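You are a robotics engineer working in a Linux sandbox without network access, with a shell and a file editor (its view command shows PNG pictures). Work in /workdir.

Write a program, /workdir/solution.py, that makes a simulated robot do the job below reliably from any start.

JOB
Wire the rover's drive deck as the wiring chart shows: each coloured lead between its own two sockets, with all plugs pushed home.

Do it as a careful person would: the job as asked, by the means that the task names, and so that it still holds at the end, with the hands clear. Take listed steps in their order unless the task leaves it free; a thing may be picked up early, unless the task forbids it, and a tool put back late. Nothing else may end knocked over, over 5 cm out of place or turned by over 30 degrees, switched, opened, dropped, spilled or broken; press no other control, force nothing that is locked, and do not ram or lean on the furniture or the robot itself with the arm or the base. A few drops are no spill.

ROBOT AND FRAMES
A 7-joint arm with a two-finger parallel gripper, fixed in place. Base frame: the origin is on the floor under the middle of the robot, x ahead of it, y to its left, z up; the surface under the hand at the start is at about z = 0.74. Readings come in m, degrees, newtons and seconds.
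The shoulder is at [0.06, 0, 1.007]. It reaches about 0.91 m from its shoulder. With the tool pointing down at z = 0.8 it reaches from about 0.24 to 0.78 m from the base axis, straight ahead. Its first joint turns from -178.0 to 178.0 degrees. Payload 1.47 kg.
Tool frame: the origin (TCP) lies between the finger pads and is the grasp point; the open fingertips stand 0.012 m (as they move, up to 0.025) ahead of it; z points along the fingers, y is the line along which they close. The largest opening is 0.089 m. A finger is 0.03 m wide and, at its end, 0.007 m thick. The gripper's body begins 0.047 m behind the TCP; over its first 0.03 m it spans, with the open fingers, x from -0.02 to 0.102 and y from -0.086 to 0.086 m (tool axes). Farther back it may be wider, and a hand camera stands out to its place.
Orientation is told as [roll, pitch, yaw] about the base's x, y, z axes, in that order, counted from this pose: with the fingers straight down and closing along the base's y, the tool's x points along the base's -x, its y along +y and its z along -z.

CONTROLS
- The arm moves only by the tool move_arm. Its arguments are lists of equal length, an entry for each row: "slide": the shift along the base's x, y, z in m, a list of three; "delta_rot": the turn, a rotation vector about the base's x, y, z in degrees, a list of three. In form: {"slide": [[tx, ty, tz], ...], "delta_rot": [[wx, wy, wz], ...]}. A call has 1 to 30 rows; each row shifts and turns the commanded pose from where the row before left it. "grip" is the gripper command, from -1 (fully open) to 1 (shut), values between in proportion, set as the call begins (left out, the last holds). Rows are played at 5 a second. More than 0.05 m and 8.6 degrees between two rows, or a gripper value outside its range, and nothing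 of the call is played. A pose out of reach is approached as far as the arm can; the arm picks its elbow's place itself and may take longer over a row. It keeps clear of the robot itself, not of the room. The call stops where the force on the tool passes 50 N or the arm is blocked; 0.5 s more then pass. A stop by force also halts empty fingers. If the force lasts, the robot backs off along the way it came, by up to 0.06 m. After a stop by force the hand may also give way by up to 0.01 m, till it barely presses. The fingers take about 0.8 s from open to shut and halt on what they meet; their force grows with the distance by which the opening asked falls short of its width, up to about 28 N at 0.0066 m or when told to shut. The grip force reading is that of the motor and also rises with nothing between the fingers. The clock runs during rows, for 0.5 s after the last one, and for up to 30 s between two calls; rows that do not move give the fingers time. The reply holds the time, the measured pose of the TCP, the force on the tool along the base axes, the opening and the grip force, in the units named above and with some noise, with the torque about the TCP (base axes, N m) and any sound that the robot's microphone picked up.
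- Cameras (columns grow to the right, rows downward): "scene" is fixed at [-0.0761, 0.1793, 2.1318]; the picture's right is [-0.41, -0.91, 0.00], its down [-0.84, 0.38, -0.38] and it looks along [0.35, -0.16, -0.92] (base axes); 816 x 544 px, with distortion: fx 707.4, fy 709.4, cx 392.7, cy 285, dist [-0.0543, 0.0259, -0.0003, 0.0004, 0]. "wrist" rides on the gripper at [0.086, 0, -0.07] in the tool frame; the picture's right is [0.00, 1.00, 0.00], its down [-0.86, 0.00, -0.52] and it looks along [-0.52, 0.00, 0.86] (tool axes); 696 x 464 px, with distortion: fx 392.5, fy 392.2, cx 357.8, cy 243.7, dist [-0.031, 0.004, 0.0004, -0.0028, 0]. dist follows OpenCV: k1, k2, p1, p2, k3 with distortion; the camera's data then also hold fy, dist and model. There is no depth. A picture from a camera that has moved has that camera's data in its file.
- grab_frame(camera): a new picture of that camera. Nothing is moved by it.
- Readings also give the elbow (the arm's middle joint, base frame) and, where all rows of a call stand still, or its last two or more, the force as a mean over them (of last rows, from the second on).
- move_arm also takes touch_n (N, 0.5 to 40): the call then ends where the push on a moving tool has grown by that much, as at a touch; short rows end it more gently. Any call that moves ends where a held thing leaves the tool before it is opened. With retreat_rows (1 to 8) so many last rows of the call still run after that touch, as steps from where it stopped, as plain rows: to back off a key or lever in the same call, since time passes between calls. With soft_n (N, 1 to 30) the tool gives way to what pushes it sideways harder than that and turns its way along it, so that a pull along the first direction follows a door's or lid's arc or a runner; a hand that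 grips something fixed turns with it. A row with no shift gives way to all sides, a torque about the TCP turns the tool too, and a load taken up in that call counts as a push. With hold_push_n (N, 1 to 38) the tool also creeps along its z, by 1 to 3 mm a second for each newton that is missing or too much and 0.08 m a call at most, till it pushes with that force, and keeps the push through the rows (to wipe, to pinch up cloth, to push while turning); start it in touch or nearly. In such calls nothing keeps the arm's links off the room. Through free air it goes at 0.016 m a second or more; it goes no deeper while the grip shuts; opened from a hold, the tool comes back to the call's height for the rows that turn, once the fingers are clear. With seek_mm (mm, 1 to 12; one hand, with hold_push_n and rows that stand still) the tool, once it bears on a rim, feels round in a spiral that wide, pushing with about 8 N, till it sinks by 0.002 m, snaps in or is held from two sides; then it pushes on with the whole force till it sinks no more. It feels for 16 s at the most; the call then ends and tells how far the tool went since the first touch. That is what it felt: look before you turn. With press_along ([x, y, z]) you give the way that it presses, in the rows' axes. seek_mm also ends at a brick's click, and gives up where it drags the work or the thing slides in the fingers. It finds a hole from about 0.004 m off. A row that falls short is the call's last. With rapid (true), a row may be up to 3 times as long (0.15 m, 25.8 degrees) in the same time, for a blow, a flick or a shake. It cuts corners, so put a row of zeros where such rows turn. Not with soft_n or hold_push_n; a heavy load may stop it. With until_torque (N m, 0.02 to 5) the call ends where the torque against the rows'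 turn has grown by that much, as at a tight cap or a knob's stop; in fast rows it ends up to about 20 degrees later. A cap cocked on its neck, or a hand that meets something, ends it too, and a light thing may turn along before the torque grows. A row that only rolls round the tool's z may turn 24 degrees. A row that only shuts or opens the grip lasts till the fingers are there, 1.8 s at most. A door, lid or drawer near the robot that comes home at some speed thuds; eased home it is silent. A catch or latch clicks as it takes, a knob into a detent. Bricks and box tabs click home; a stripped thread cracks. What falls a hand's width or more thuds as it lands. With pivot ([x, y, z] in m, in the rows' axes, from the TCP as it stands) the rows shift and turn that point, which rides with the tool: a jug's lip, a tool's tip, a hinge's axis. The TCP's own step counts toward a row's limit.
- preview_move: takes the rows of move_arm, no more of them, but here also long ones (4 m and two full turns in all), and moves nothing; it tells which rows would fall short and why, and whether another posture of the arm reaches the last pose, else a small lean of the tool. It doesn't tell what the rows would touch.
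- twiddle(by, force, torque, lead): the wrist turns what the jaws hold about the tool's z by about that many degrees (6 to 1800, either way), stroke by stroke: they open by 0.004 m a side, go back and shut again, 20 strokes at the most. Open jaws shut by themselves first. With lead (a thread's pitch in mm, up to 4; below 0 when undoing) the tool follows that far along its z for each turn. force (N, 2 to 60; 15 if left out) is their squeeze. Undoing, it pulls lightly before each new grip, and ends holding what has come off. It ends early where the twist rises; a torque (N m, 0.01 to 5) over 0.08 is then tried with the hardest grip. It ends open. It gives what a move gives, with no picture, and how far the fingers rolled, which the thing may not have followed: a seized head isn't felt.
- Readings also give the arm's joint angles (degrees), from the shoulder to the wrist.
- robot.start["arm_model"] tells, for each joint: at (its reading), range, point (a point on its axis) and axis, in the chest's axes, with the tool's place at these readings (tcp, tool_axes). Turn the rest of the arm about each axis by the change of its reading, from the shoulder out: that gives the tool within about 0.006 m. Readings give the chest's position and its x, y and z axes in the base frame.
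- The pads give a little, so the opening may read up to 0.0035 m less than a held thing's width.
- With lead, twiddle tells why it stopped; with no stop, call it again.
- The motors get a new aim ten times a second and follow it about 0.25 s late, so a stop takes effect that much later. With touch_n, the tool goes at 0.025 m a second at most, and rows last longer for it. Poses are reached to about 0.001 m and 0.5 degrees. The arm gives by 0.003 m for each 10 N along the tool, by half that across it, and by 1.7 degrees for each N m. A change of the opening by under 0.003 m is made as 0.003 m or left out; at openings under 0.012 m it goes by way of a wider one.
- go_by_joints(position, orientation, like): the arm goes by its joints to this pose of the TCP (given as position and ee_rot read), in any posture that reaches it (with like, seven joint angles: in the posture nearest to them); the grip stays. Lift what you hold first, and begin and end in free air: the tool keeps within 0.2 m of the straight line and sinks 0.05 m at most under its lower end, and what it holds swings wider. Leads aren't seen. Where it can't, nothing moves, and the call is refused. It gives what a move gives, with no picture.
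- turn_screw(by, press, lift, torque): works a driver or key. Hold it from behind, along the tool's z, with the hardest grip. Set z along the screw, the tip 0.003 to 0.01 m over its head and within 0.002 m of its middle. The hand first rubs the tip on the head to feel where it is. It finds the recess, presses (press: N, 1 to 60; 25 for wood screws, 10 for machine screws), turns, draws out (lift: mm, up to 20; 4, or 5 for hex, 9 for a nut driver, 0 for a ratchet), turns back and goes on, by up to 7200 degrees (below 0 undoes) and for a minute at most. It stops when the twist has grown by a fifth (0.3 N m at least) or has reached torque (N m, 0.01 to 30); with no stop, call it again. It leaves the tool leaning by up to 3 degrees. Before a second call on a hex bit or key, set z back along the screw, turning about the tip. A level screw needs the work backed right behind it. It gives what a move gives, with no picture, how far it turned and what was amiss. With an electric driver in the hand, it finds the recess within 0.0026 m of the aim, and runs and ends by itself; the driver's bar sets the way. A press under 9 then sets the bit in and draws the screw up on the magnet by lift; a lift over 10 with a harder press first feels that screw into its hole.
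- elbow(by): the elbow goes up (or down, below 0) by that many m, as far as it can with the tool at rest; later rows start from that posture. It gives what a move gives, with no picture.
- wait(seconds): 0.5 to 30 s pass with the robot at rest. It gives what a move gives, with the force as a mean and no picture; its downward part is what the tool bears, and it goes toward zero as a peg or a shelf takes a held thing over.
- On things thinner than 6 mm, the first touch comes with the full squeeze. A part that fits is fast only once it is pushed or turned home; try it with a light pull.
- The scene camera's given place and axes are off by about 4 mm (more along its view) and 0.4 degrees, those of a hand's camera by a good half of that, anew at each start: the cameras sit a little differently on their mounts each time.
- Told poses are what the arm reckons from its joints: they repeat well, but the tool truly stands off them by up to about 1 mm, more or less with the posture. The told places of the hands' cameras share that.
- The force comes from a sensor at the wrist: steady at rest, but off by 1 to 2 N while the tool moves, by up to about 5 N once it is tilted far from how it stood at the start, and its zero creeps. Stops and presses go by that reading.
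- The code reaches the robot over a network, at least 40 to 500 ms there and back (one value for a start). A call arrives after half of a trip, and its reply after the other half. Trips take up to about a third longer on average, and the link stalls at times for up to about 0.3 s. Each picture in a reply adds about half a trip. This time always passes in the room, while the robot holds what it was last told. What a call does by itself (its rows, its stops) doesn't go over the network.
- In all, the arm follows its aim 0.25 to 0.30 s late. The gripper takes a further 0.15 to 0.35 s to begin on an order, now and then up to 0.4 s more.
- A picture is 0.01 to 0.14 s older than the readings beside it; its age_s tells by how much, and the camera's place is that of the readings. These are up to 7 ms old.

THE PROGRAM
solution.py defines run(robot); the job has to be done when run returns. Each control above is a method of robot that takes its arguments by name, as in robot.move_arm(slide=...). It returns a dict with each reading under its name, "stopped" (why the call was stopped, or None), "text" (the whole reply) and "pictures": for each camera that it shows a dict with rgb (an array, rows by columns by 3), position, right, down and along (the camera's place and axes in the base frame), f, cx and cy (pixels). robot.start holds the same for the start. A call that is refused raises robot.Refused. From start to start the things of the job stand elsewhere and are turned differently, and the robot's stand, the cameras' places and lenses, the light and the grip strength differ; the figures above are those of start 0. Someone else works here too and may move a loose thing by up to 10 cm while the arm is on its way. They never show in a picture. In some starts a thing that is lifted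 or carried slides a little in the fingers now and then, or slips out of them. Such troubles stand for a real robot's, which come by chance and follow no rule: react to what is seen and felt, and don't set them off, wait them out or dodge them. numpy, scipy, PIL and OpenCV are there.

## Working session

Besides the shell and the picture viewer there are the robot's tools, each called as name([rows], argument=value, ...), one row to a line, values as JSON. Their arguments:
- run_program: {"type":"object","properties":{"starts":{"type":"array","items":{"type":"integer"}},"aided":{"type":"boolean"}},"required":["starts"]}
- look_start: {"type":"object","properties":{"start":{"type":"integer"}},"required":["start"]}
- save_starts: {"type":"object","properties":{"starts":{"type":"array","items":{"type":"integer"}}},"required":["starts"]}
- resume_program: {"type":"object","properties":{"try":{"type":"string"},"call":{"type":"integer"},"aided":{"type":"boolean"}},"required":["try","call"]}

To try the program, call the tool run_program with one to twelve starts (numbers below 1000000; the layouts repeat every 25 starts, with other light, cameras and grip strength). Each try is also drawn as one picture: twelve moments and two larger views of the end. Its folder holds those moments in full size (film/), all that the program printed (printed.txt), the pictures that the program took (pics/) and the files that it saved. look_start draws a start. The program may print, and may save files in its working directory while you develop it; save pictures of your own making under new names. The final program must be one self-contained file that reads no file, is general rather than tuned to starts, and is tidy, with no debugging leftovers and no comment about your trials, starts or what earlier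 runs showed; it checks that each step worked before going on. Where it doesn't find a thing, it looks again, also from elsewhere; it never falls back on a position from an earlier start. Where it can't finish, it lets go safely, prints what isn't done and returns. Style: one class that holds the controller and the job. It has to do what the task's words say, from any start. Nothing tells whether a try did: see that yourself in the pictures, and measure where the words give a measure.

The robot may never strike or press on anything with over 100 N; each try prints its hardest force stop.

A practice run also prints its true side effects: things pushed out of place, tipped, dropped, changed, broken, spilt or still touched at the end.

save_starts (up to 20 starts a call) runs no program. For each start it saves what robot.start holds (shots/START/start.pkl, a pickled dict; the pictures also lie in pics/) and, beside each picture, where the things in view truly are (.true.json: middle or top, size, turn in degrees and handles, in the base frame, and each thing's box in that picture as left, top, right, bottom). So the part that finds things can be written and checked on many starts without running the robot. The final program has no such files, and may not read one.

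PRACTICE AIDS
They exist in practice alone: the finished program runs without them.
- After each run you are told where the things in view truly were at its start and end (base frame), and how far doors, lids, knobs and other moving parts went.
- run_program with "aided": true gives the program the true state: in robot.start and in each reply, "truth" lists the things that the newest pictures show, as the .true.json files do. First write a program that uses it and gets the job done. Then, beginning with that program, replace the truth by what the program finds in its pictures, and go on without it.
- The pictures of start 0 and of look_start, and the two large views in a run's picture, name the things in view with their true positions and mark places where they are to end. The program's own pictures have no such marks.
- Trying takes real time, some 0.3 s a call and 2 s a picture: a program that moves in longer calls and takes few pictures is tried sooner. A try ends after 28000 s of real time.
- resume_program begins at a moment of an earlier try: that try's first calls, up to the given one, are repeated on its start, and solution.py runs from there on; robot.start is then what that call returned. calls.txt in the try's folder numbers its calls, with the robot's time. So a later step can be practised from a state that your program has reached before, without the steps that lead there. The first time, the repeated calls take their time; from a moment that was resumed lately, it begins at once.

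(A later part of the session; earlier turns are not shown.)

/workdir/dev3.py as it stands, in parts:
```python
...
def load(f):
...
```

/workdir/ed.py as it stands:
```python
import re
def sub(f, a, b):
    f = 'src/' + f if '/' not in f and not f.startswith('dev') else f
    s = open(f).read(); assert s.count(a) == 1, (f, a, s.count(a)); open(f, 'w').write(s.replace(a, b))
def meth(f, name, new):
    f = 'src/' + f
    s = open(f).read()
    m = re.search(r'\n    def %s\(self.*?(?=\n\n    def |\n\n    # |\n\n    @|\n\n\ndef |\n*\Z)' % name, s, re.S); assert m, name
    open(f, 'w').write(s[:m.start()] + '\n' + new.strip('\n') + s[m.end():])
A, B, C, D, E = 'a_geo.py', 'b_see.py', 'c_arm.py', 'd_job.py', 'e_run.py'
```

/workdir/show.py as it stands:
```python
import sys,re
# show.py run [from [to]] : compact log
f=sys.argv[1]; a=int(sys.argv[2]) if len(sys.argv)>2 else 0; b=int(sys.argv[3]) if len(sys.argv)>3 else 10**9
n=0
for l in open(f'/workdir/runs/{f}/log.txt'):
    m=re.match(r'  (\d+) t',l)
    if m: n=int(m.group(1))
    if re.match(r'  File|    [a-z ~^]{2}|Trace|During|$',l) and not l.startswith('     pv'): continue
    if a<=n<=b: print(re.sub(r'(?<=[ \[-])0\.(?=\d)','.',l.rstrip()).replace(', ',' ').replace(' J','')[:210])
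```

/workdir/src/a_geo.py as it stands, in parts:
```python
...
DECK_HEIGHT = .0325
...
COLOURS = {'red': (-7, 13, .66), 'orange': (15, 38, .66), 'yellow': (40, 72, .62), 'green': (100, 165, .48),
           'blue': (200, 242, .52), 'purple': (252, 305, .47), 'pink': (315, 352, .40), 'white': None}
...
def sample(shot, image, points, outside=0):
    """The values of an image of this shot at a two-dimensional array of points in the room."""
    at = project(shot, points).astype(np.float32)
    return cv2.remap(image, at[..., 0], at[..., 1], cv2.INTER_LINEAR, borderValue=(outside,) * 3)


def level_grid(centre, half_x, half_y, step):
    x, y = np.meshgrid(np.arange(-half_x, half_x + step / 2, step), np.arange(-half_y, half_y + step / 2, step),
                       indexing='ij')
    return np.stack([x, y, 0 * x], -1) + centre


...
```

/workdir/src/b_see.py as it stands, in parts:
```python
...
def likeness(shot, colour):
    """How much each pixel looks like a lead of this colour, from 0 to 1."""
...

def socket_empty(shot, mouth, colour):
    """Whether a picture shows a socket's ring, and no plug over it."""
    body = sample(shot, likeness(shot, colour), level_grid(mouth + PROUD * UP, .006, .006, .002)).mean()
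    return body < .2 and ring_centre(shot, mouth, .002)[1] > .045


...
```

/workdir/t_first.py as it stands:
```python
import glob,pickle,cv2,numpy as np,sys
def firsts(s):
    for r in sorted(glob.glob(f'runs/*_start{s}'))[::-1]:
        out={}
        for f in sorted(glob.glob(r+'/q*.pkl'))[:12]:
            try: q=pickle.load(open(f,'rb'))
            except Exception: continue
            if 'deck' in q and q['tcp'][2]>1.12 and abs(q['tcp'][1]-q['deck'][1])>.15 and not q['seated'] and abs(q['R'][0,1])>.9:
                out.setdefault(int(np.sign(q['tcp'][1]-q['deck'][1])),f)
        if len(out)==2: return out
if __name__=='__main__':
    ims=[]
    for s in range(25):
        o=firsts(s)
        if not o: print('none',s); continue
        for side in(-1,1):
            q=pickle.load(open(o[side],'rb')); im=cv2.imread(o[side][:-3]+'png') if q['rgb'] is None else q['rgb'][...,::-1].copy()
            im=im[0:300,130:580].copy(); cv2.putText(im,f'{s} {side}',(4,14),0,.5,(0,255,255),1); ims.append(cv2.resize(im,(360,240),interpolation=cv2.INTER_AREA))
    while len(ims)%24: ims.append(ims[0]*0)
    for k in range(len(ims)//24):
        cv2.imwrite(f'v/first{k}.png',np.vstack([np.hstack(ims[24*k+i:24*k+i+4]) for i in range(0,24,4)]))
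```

View /workdir/v/a.png

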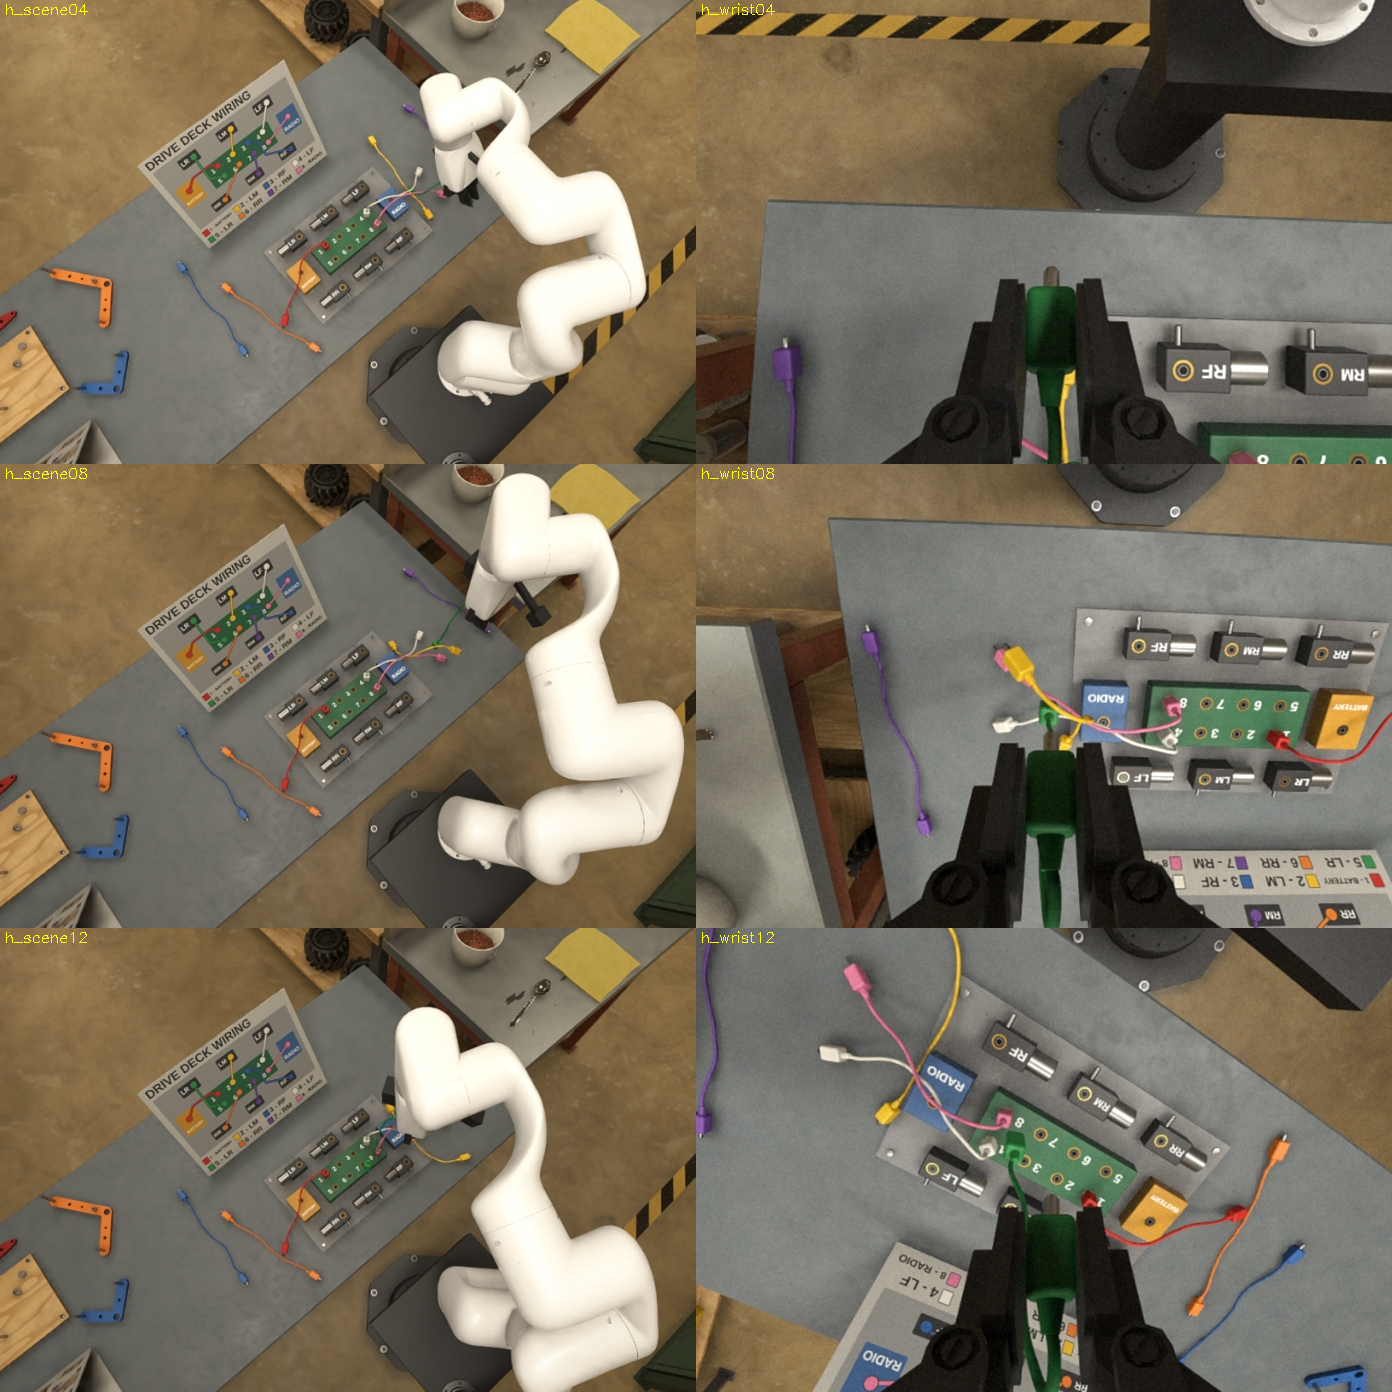

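```bash
cd /workdir && python3 show.py 022_start3 346 490 | cut -c1-230 | grep -v "^wire_end\|^take\|find_plugs\|wa0\|lay_ways" | head -150
```

```text
  347 t606 mo3 grip=0.3586 [.4447 .1026 .8062] [119.3 44.0] F [.5 .0 .1] M [-.02 .04 .06] .0288 .0
  348 t608 mo3 touc=8 [.4462 .1038 .7802] [119.3 43.8] F [-.3 -.9 2.4] M [-.01 .0 .03] .0288 .0  stopped in row 3: the force on the tool changed by as much as was asked; the commanded pose now lies on the row's
  349 t612 mo10 hold=6 grip=-1.0000 [.4470 .1039 .7595] [119.1 43.9] F [-2.9 -.5 9.5] M [-.07 .07 .01] .0893 .0
  350 t613 mo4  [.4457 .0992 .8424] [119.1 43.8] F [-.1 -.1 -.4] M [.03 .0 .0] .0888 .1
  351 t615 mo1 grip=0.4151 [.4459 .0993 .8425] [119.4 43.9] F [.3 .0 .2] M [-.04 .02 .04] .0259 .1
  352 t617 mo6  [.4457 .0997 1.0129] [119.2 30.1] F [.3 -.3 .1] M [.02 .02 .02] .0259 .1
  353 t618 go0  [.4846 .1212 1.1693] [90.0 18.0] F [.4 .3 .1] M [-.05 .06 .04] .0259 .0 [17 -8 -10 94 17 91 -82]
   pic 61
  356 t621 mo9 grip=0.4151 [.5514 .1567 .9096] [117.1 42.0] F [.4 -.3 .1] M [.01 .05 .05] .0259 .0
   pic 62
   refit True [.4381 .1175 .7556 119.8 15.8 -10.8] .3s err [.6 1.7 1.8] yaw 30 true dip 16
  359 t624 mo5 grip=0.3976 [.4332 .1257 .8483] [119.8 24.1] F [.3 .0 .1] M [-.02 .04 .04] .0259 .0
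   pic 63
   refit True [.4373 .1168 .7536 119.9 16.3 -25.3] .6s err [-.2  1.  -.2] yaw 30 true dip 16
  362 t626 mo3 grip=0.3621 [.4375 .1170 .8067] [119.8 24.1] F [.2 -.1 .3] M [-.01 .03 .03] .0293 .1
  363 t628 mo3 touc=8 [.4404 .1101 .7780] [119.7 23.6] F [.2 -.1 .3] M [-.02 .02 .03] .0293 .1
  364 t629 mo1 grip=1.0000 [.4404 .1100 .7780] [119.7 23.6] F [.2 -.1 .4] M [-.01 .03 .03] .0211 28.2
  365 t630 mo2  [.4411 .1110 .8176] [120.2 23.6] F [.5 .0 .0] M [-.01 .07 .04] .0211 28.0
bring_second [LR 5] call 365
  367 t635 mo20  [.5396 -.0471 .8603] [23.8 -30.9] F [.3 -.2 .0] M [.01 .02 -.01] .0211 27.9 [13 33 -16 91 -5 85 -25]
plug_in [LR] call 367
   pic 64 believed [-2.2  0.  26. ] a50 off-vertical 19 | true [-4.5  .4 24. ] off-vertical 21 at [.525 -.054 .842]
set_in [[.5327 -.0508 .7727] 23.8 -30.9] call 368
  369 t636 mo2  [.5390 -.0483 .8333] [23.8 -30.9] F [.3 .2 .1] M [-.03 .02 .02] .0211 28.1
  370 t638 mo2 touc=6 [.5388 -.0481 .8194] [23.8 -30.9] F [.5 -.1 .0] M [.0 .05 .0] .0211 27.6
swivel [19.1 23.8 [.5327 -.0508 .7727]] call 370
  371 t640 mo7 hold=13 [.5411 -.0477 .8101] [23.5 -31.8] F [-8.3 -.9 13.8] M [-.1 .47 -.01] .0211 27.9
  372 t641 mo5 hold=13 grip=0.5928 [.5436 -.0457 .8041] [23.8 -31.0] F [.7 -.3 .0] M [-.03 .01 .02] .0185 .4  stopped in row 5: the held thing left the tool; the commanded pose is now the measured one
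  373 t644 mo9 hold=13 [.5539 -.0427 .8023] [23.8 -31.6] F [-7.7 -2.9 13.2] M [.05 .32 .12] .0185 .2
  374 t646 mo5 hold=10 grip=1.0000 soft=1 [.5539 -.0422 .8024] [24.5 -31.5] F [.2 -.5 11.1] M [.09 .08 .06] .0163 28.4
rock_home [23.8 12] call 374
  375 t648 mo7 hold=35 soft=1 [.5544 -.0428 .8020] [25.0 -32.2] F [.7 -1.3 34.0] M [.21 .25 .1] .0163 28.1
  376 t650 mo3 hold=14 [.5514 -.0439 .8035] [25.5 -25.6] F [10.3 -.8 13.3] M [-.14 .06 .11] .0163 27.9
  377 t652 mo7 hold=35 soft=1 [.5525 -.0443 .8017] [25.5 -27.3] F [.5 -1.7 35.8] M [.24 .25 .06] .0161 27.7
  378 t653 mo4 hold=14 [.5498 -.0448 .8036] [26.2 -20.1] F [13.4 -.5 14.0] M [-.31 .15 .11] .0161 27.7
  379 t655 mo7 hold=35 soft=1 [.5525 -.0448 .8009] [26.2 -21.4] F [.9 .3 34.0] M [.19 .29 .03] .0161 27.9
  380 t657 mo6 hold=14 [.5587 -.0421 .8007] [24.9 -34.7] F [6.9 -1.9 15.6] M [.15 -.01 -.02] .0161 27.6
  381 t659 mo7 hold=35 soft=1 [.5611 -.0427 .7990] [24.2 -36.9] F [3.0 -.3 32.1] M [.15 .46 -.06] .0161 27.9
stir [[.5327 -.0508 .7727] 23.8] call 381
   peek before stir
   pic 65 believed [-5.9  0.  24.6] a30 off-vertical 10 | true [-16.1   .1  18.4] off-vertical 14 at [.539 -.052 .794]
  383 t661 mo4 hold=2 soft=1 [.5610 -.0424 .7996] [23.9 -37.6] F [3.2 -1.0 5.1] M [.06 -.01 -.03] .0161 27.6
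  384 t663 mo5  [.5587 -.0430 .8115] [23.8 -37.8] F [.5 .0 .0] M [-.01 .04 .01] .0161 27.5
  385 t668 mo13 touc=10 [.5413 -.0338 .8169] [23.7 -25.8] F [.6 -.1 .0] M [.02 .07 .0] .0161 28.4 [12 32 -13 99 -4 74 -23]
 set_in -> False
set_in [[.5327 -.0508 .7727] 23.8 -30.9] call 385
  386 t668 mo2  [.5460 -.0447 .8335] [23.9 -25.4] F [.6 -.1 .0] M [.02 .06 .0] .0161 27.8
  387 t670 mo2 touc=6 [.5450 -.0450 .8184] [23.8 -25.4] F [.6 .0 -.1] M [-.01 .06 .01] .0161 28.0
  388 t688 mo3 hold=28 seek=6 soft=1 [.5558 -.0447 .8005] [19.6 -27.3] F [4.5 .2 13.6] M [.13 .09 -.05] .0161 27.8  the tool went since the first touch: [.0102 .0005 -.0051]
  389 t690 mo6 hold=24 [.5559 -.0448 .8004] [19.7 -27.5] F [.4 .6 23.8] M [.18 .3 -.03] .0161 28.0
rock_home [23.8 12] call 389
  390 t692 mo7 hold=35 soft=1 [.5562 -.0449 .8002] [19.6 -27.9] F [.2 -1.2 34.5] M [.33 .34 .03] .0161 27.9
  391 t694 mo7 hold=35 soft=1 [.5562 -.0449 .8002] [19.6 -27.9] F [.2 -1.1 34.7] M [.32 .34 .02] .0161 28.1
  392 t695 mo4 hold=14 [.5519 -.0459 .8021] [20.4 -19.8] F [9.1 -.1 14.4] M [-.09 .08 .06] .0161 27.9
  393 t697 mo7 hold=35 soft=1 [.5532 -.0468 .7998] [19.9 -21.2] F [.4 -1.1 35.4] M [.11 .4 -.03] .0161 27.8
  394 t699 mo6 hold=14 [.5594 -.0441 .7996] [19.1 -34.9] F [6.2 -2.7 15.2] M [.14 .05 .03] .0161 28.0
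  395 t701 mo7 hold=35 soft=1 [.5615 -.0446 .7983] [18.2 -37.7] F [1.9 -.6 33.7] M [.22 .55 -.06] .0161 27.9
stir [[.5327 -.0508 .7727] 23.8] call 395
   peek before stir
   pic 66 believed [-5.9  0.  24.6] a30 off-vertical 9 | true [-15.5   .5  18.7] off-vertical 14 at [.539 -.052 .793]
  397 t703 mo4 hold=2 soft=1 [.5611 -.0442 .7987] [18.1 -37.1] F [.7 .1 6.9] M [.04 .13 .02] .0161 27.8
  398 t705 mo5  [.5591 -.0439 .8130] [18.4 -37.1] F [.5 -.1 -.1] M [.0 .06 .0] .0161 28.7
  399 t710 mo13 touc=10 [.5413 -.0337 .8168] [23.9 -25.5] F [.8 -.2 .0] M [.03 .08 -.01] .0161 27.8 [10 32 -11 99 -5 74 -22]
 set_in -> False
  400 t711 mo5  [.5413 -.0340 .8623] [23.9 -25.5] F [.3 -.1 .0] M [.01 .01 .01] .0161 28.4
disentangle [] call 400
  401 t715 mo3 touc=4 [.5409 -.0340 .9324] [23.9 -25.5] F [.5 -.2 -.3] M [.02 .06 -.01] .0161 28.0
plug_in !! the plug did not go home
bring_second [LR 5] call 401
  403 t718 mo10  [.5470 -.0553 .8593] [-21.2 -25.7] F [.6 -.1 .0] M [.0 .07 .02] .0161 28.0
plug_in [LR] call 403
   pic 67 believed [-5.9  0.  24.6] a30 off-vertical 4 | true [-16.3  -.2  18.2] off-vertical 2 at [.526 -.047 .85]
set_in [[.5326 -.0506 .7728] -21.2 -25.7] call 404
  405 t719 mo2  [.5464 -.0563 .8337] [-21.2 -25.7] F [.6 .0 .0] M [.0 .06 .03] .0161 27.6
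  406 t720 mo2 touc=6 [.5460 -.0551 .8181] [-21.2 -25.7] F [.6 -.1 .0] M [.01 .06 .02] .0161 28.0
  407 t738 mo3 hold=28 seek=6 soft=1 [.5519 -.0557 .8055] [-21.1 -25.8] F [1.4 4.0 8.3] M [.23 .23 -.07] .0161 28.3  the tool went since the first touch: [.0065 -.0003 .0001]
  408 t740 mo6 hold=24 [.5524 -.0560 .8051] [-21.1 -26.4] F [-4.1 4.3 24.6] M [.35 .72 -.02] .0161 27.4
rock_home [-21.2 12] call 408
  409 t742 mo7 hold=35 soft=1 [.5550 -.0575 .8022] [-21.1 -25.6] F [3.0 .0 32.3] M [.32 .74 .01] .0161 27.5
  410 t744 mo7 hold=35 soft=1 [.5566 -.0577 .7999] [-21.2 -25.6] F [.0 -.8 35.2] M [.18 .78 .03] .0161 27.6
  411 t746 mo3 hold=14 [.5530 -.0564 .8026] [-21.3 -18.8] F [8.6 -1.8 14.4] M [.09 .21 -.01] .0161 28.5
  412 t748 mo7 hold=35 soft=1 [.5559 -.0572 .7988] [-21.3 -20.2] F [-1.5 1.1 35.8] M [-.22 .43 .04] .0161 27.5
  413 t750 mo6 hold=14 [.5618 -.0598 .7976] [-21.1 -35.0] F [4.7 .4 13.9] M [-.06 .13 .06] .0161 27.8
  414 t752 mo7 hold=35 soft=1 [.5655 -.0613 .7944] [-21.2 -34.7] F [-.2 -.3 34.7] M [-.23 .26 .01] .0161 27.5
stir [[.5326 -.0506 .7728] -21.2] call 414
   peek before stir
   pic 68 believed [-5.9  0.  24.6] a30 off-vertical 5 | true [-13.7   .1  11.2] off-vertical 44 at [.549 -.055 .793]
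  416 t753 mo4 hold=2 soft=1 [.5610 -.0626 .7936] [-21.3 -35.2] F [-1.1 -3.4 3.2] M [-.08 .11 .08] .0161 27.9
  417 t755 mo6  [.5624 -.0598 .8147] [-21.1 -35.3] F [.6 .0 -.1] M [-.01 .06 .04] .0161 27.8
  418 t760 mo13 touc=10 [.5506 -.0451 .8175] [-21.2 -25.6] F [.7 -.3 .1] M [.04 .08 .02] .0161 27.7 [3 35 -14 93 13 78 6]
 set_in -> False
set_in [[.5326 -.0506 .7728] -21.2 -25.7] call 418
  419 t761 mo2  [.5456 -.0558 .8335] [-21.1 -25.6] F [.5 -.1 .0] M [.0 .05 .03] .0161 28.3
  420 t762 mo2 touc=6 [.5458 -.0563 .8180] [-21.2 -25.6] F [.6 -.1 .0] M [.01 .07 .03] .0161 28.1
  421 t780 mo3 hold=28 seek=6 soft=1 [.5509 -.0638 .7982] [-25.0 -25.3] F [7.1 -7.3 9.9] M [-.06 -.07 -.03] .0161 27.6  the tool went since the first touch: [.0048 -.008 -.0041]
  422 t782 mo6 hold=24 [.5509 -.0640 .7980] [-24.9 -25.5] F [1.1 -6.6 24.3] M [.1 .1 .04] .0161 28.4
rock_home [-21.2 12] call 422
  423 t784 mo7 hold=35 soft=1 [.5505 -.0645 .7976] [-24.8 -26.0] F [2.8 -1.5 31.1] M [.37 .07 .03] .0161 27.6
  424 t786 mo7 hold=35 soft=1 [.5507 -.0646 .7975] [-24.8 -26.4] F [1.0 .1 34.3] M [.41 .11 .03] .0161 28.2
  425 t788 mo3 hold=14 [.5462 -.0630 .7991] [-24.6 -19.4] F [10.1 -2.2 14.0] M [.12 .12 -.05] .0161 27.7
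  426 t790 mo7 hold=35 soft=1 [.5467 -.0638 .7986] [-24.0 -20.6] F [.5 -1.4 34.5] M [.39 .18 .14] .0161 27.8
  427 t792 mo6 hold=14 [.5526 -.0658 .7978] [-25.2 -35.0] F [5.5 -.3 13.7] M [.16 -.05 -.02] .0161 27.7
  428 t794 mo7 hold=35 soft=1 [.5579 -.0674 .7936] [-24.8 -36.9] F [2.7 -.1 34.0] M [.54 .26 -.01] .0161 28.2
stir [[.5326 -.0506 .7728] -21.2] call 428
   peek before stir
   pic 69 believed [-5.9  0.  24.6] a30 off-vertical 9 | true [-13.7   0.   11. ] off-vertical 47 at [.542 -.06 .793]
  430 t796 mo4 hold=2 soft=1 [.5573 -.0668 .7943] [-25.1 -36.3] F [3.1 -.5 6.1] M [.09 .03 -.01] .0161 28.0
  431 t797 mo6  [.5554 -.0666 .8135] [-25.0 -36.5] F [.7 -.1 -.2] M [.0 .07 .03] .0161 28.0
  432 t802 mo13 touc=10 [.5510 -.0443 .8174] [-21.3 -25.8] F [.8 -.2 -.2] M [.02 .09 .02] .0161 28.6 [2 35 -12 93 12 79 7]
 set_in -> False
  433 t804 mo5  [.5511 -.0443 .8620] [-21.3 -25.8] F [.7 .0 -.1] M [.0 .09 .04] .0161 28.2
disentangle [] call 433
  434 t808 mo3 touc=4 [.5509 -.0442 .9321] [-21.3 -25.8] F [.4 -.4 -.7] M [.03 .08 .03] .0161 27.8
plug_in !! the plug did not go home
put_back [] call 434
  436 t813 mo24  [.3570 .1032 .7997] [110.0 45.5] F [.7 -.3 .2] M [.0 .04 .08] .0161 27.5 [26 8 -31 146 51 64 -155]
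  437 t815 mo2 touc=5 [.3567 .1016 .7768] [110.0 45.4] F [.6 -.3 .5] M [.0 .04 .08] .0161 27.7  stopped in row 2: the force on the tool changed by as much as was asked; the commanded pose now lies on the row's 
  438 t816 mo1 grip=0.4151 [.3567 .1019 .7767] [110.0 45.4] F [.6 .0 .1] M [.0 .04 .07] .0259 .1
  439 t818 mo3  [.3563 .1023 .8112] [110.0 45.4] F [.7 -.1 -.3] M [.04 .07 .08] .0259 .2
  440 t820 mo7  [.3564 .1018 1.0127] [109.9 30.0] F [.6 -.1 -.2] M [.03 .08 .05] .0259 .1
  441 t821 go0  [.4848 .1210 1.1689] [90.0 17.8] F [.7 .0 -.2] M [.01 .09 .05] .0259 .1 [21 -8 -14 94 16 91 -82]
   pic 70
  444 t828 mo29 grip=0.4151 [.3318 .0967 .9202] [-102.8 26.7] F [.7 .0 -.2] M [-.01 .09 -.02] .0259 .1 [-22 -28 52 143 0 72 126]
   pic 71
   refit True [.4494 .0645 .7646 252.6 36.9 8.3] 1.4s err [-3.3  3.3  9.2] yaw -87 true dip 42
  447 t832 mo5 grip=0.4055 [.4460 .0497 .8581] [-107.7 23.3] F [.9 .0 -.1] M [.0 .11 -.03] .0259 .1
   pic 72
   refit True [.4506 .0627 .7598 253.3 36.9 18.3] 3.0s err [-2.2  1.4  4.4] yaw -87 true dip 42
  450 t836 mo3 grip=0.3781 [.4487 .0599 .8146] [-106.7 23.0] F [.5 .0 -.2] M [-.01 .06 .0] .0259 .1
  451 t838 mo3 touc=8 [.4520 .0668 .7863] [-106.6 23.0] F [1.0 .3 1.1] M [-.02 .1 -.02] .0259 .3
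  452 t840 mo1 grip=1.0000 [.4520 .0667 .7859] [-106.6 23.1] F [1.1 .1 .7] M [-.02 .09 -.01] .0161 27.8
  453 t841 mo2  [.4521 .0659 .8258] [-106.6 22.9] F [.7 .0 -.4] M [-.02 .1 -.02] .0161 27.8
bring_second [LR 5] call 453
  455 t848 mo29  [.5389 -.0348 .8618] [68.8 -25.8] F [.7 .2 -.3] M [-.03 .08 -.02] .0163 27.8 [-28 22 37 112 -38 70 -40]
plug_in [LR] call 455
   pic 73 believed [-5.8  0.  26.5] a30 off-vertical 4 | true [-6.3 -.3 29.5] off-vertical 2 at [.532 -.052 .838]
set_in [[.5328 -.0508 .7726] 68.8 -25.8] call 456
  457 t849 mo2  [.5379 -.0364 .8356] [68.8 -25.9] F [.6 .0 -.2] M [-.01 .1 -.03] .0163 27.7
  458 t850 mo2 touc=6 [.5382 -.0368 .8191] [68.7 -25.9] F [.6 -.2 .1] M [-.03 .12 -.03] .0163 28.5
  459 t857 mo3 hold=28 seek=6 soft=1 [.5416 -.0302 .8086] [67.5 -34.3] F [.2 -.5 .3] M [.01 .05 -.02] .0161 27.8  the tool went since the first touch: [.0031 .0064 -.0102] stopped in row 3: it sank and bears ag
rock_home [68.8 12] call 459
  460 t859 mo3 hold=14 [.5406 -.0334 .8104] [67.3 -29.0] F [-5.8 .6 16.8] M [-.42 .4 -.17] .0161 27.8
  461 t861 mo7 hold=35 soft=1 [.5402 -.0314 .8091] [67.7 -30.0] F [-.8 .6 35.0] M [-.63 .33 -.08] .0161 27.9
  462 t863 mo7 hold=35 soft=1 [.5400 -.0314 .8090] [67.8 -29.9] F [.9 .4 34.6] M [-.64 .3 -.05] .0161 28.1
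  463 t864 mo4 hold=14 [.5372 -.0378 .8125] [67.9 -19.6] F [5.4 2.9 16.7] M [-.4 .01 .08] .0161 28.1
  464 t866 mo7 hold=35 soft=1 [.5386 -.0367 .8117] [67.0 -21.0] F [1.4 1.6 33.2] M [-.57 .22 -.02] .0161 27.8
  465 t868 mo6 hold=14 [.5407 -.0302 .8067] [67.0 -34.8] F [8.9 -4.4 13.5] M [-.16 -.13 .1] .0161 27.6
  466 t870 mo7 hold=35 soft=1 [.5427 -.0299 .8050] [65.7 -38.2] F [1.4 .4 33.4] M [-.56 .23 .03] .0161 28.0
stir [[.5328 -.0508 .7726] 68.8] call 466
   peek before stir
```

```bash
cd /workdir && python3 - <<'E'
from ed import *
sub(B,'''def socket_empty(''','''def crossings(shot):
    """The pairs of loose leads of which the first lies over the second, so that it shows it cut in two."""
    pieces = {}
    for colour in COLOURS:
        seen = likeness(shot, colour) * (1 - shot.mimics[colour]) > .3
        _, labels, stats, _ = cv2.connectedComponentsWithStats(seen.astype(np.uint8))
        pieces[colour] = labels * (stats[labels, cv2.CC_STAT_AREA] > 80)

    def cuts(upper, lower):
        beside = cv2.dilate((pieces[upper] > 0).astype(np.uint8), np.ones((9, 9))) > 0
        return len(set(pieces[lower][beside]) - {0})

    return [(upper, lower) for upper, lower in itertools.permutations(COLOURS, 2)
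            if cuts(upper, lower) > max(1, cuts(lower, upper))]


def socket_empty(''')
E
cat > t_cross.py <<'E'
from dev3 import *
from t_first import firsts
for st in range(25):
    o=firsts(st)
    if o: print(st,[crossings(load(o[s])[1]) for s in(-1,1)])
E
time python3 t_cross.py
```

```text
0 [[('orange', 'yellow')], []]
1 [[('orange', 'yellow'), ('green', 'pink')], [('orange', 'white')]]
2 [[('yellow', 'green')], []]
3 [[('orange', 'yellow')], [('orange', 'red')]]
5 [[('orange', 'yellow'), ('pink', 'green')], [('orange', 'white')]]
6 [[], []]
7 [[('orange', 'yellow')], []]
8 [[], []]
14 [[('orange', 'yellow')], [('orange', 'yellow')]]
16 [[], []]
17 [[('orange', 'yellow')], []]
20 [[('yellow', 'green')], []]
21 [[], []]
22 [[('orange', 'yellow')], [('orange', 'red')]]
23 [[], [('red', 'blue'), ('white', 'orange')]]
24 [[('orange', 'yellow'), ('yellow', 'pink'), ('pink', 'purple')], [('orange', 'yellow')]]
real	0m5.840s
user	0m5.320s
sys	0m0.564s
```

```bash
cd /workdir && python3 - <<'E'
from ed import *
sub(B,'''def crossings(shot):
    """The pairs of loose leads of which the first lies over the second, so that it shows it cut in two."""''','''def crossings(shot, grid):
    """The pairs of leads on a part of the table of which the first lies over the second, and so cuts it in two."""''')
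sub(B,"seen = likeness(shot, colour) * (1 - shot.mimics[colour]) > .3","seen = sample(shot, likeness(shot, colour) * (1 - shot.mimics[colour]), grid) > .3")
E
cat > t_cross.py <<'E'
from dev3 import *
from t_first import firsts
for st in range(25):
    o=firsts(st)
    if o:
        r=[]
        for s in(-1,1):
            w,shot,q=load(o[s]); r.append(crossings(shot,level_grid(w.deck+(.06,s*.335,.004-DECK_HEIGHT),.26,.14,.001)))
        print(st,r)
ims=[]
for st,s,box in((24,-1,(200,70,560,200)),(2,-1,(170,180,560,280)),(22,1,(130,110,530,210)),(3,1,(170,90,560,210))):
    im=cv2.imread(firsts(st)[s][:-3]+'png')[box[1]:box[3],box[0]:box[2]]; ims.append(cv2.resize(im,(1400,1400*im.shape[0]//im.shape[1]),interpolation=cv2.INTER_CUBIC))
cv2.imwrite('v/a.png',np.vstack(ims))
E
time python3 t_cross.py
```

```text
0 [[], []]
1 [[('green', 'pink')], [('orange', 'white')]]
2 [[('yellow', 'green')], []]
3 [[], [('orange', 'red')]]
5 [[('pink', 'green')], [('orange', 'white')]]
6 [[], []]
7 [[], []]
8 [[], []]
14 [[], []]
16 [[], []]
17 [[], []]
20 [[('yellow', 'green')], []]
21 [[], []]
22 [[], [('orange', 'red')]]
23 [[], [('red', 'blue'), ('white', 'orange')]]
24 [[('yellow', 'pink'), ('pink', 'purple')], []]
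real	0m4.631s
user	0m4.773s
sys	0m0.248s
```

View /workdir/v/a.png

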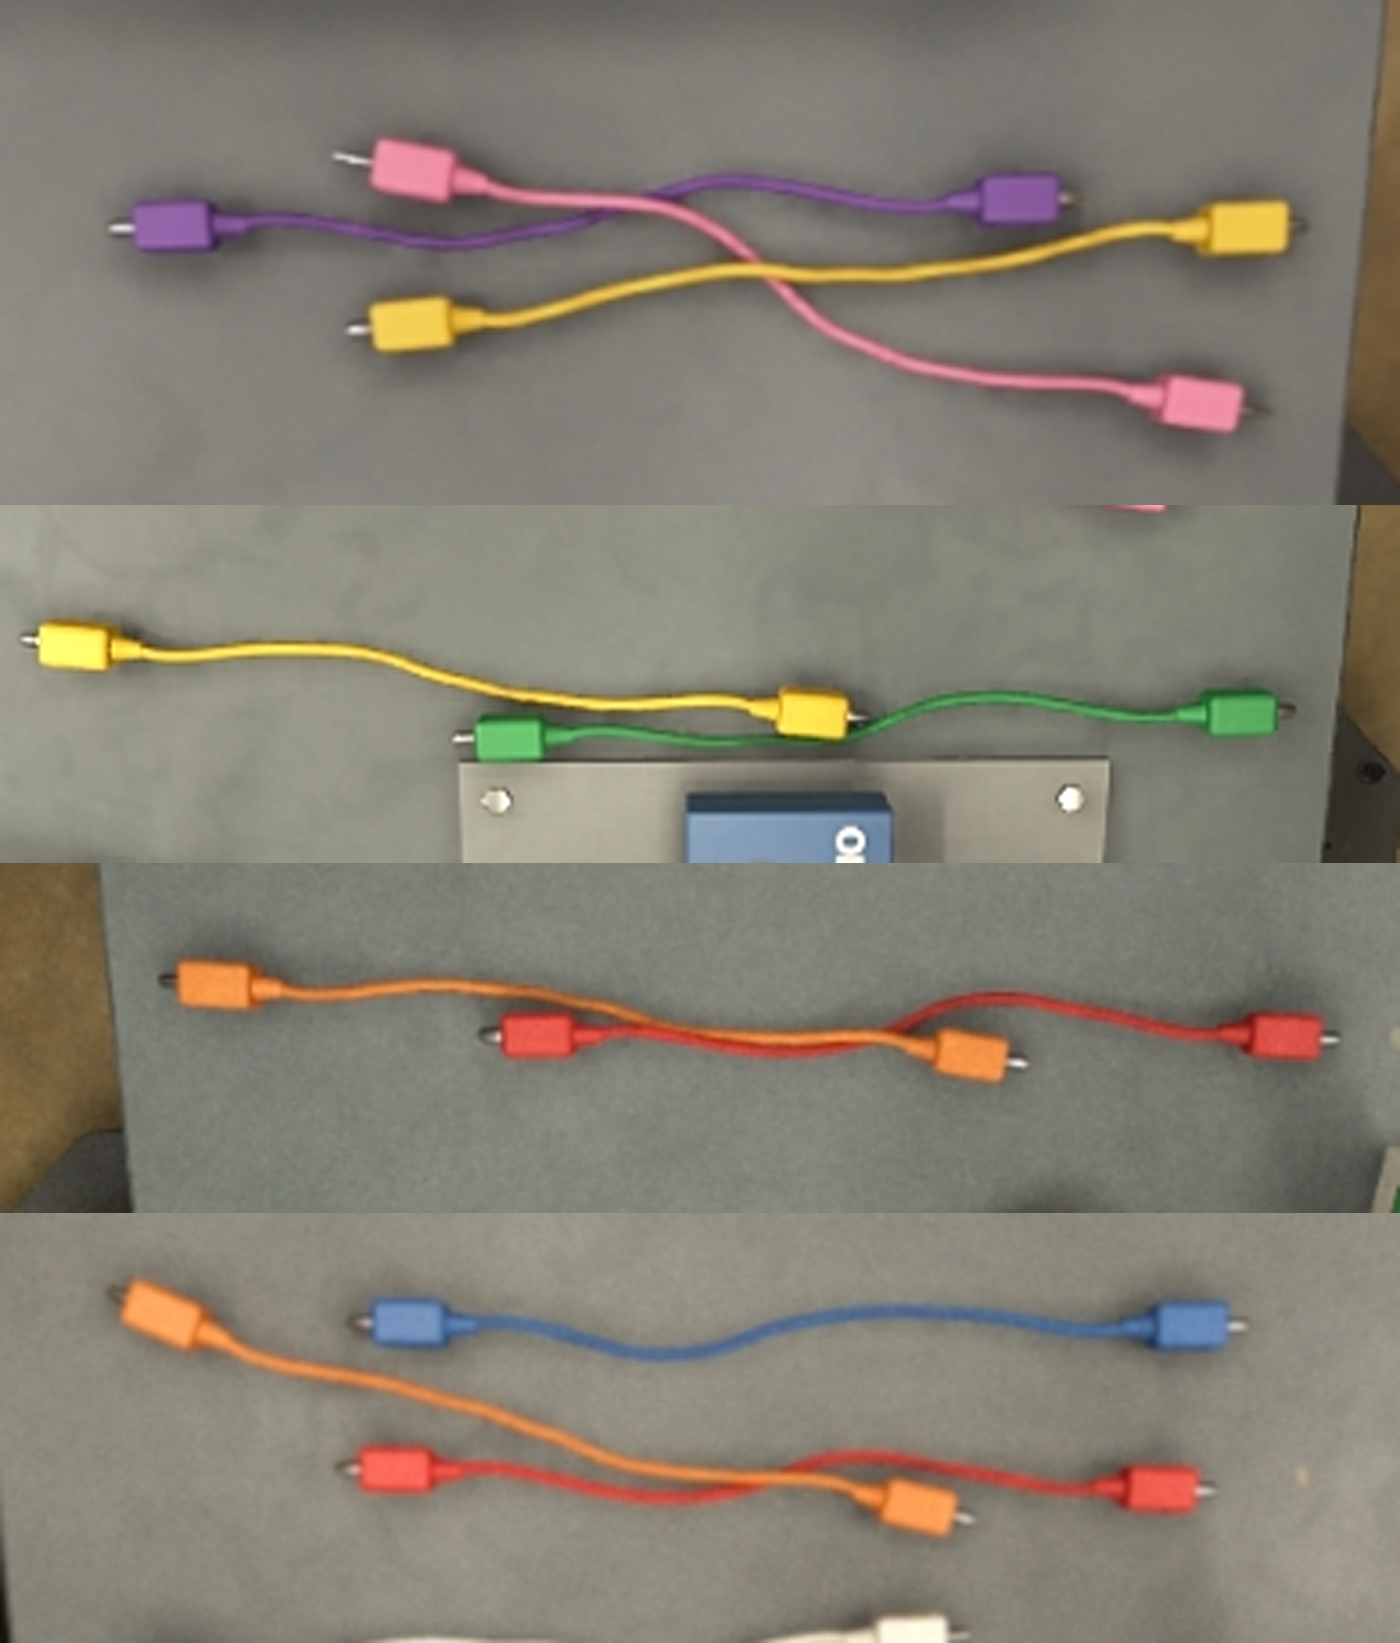

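```bash
cd /workdir && cat > t_under.py <<'E'
import glob,pickle,cv2,numpy as np,sys
ims=[]
for r,side,sock in (('021_start1',-1,'8'),('022_start1',-1,'8'),('021_start1',1,'4'),('022_start1',1,'4'),('021_start2',-1,'5'),('022_start2',-1,'5'),('021_start3',1,'1'),('022_start3',1,'1'),('021_start5',1,'4'),('022_start5',1,'4'),('022_start22',1,'1'),('022_start24',-1,'8')):
    V=[]
    for f in sorted(glob.glob('runs/'+r+'/q*.pkl'))[:60]:
        q=pickle.load(open(f,'rb'))
        if q['tcp'][2]>1.12 and (q['tcp'][1]-q['deck'][1])*side>.15 and abs(q['R'][0,1])>.9: V.append((f,sock in q['seated']))
    for f in ([f for f,s in V if not s][-1],[f for f,s in V if s][0]):
        im=cv2.imread(f[:-3]+'png')[0:300,130:580].copy(); cv2.putText(im,f'{r} {sock}',(4,14),0,.5,(0,255,255),1); ims.append(cv2.resize(im,(360,240),interpolation=cv2.INTER_AREA))
cv2.imwrite('v/a.png',np.vstack([np.hstack(ims[i:i+4]) for i in range(0,len(ims),4)]))
E
python3 t_under.py
```

```text
(no output)
```

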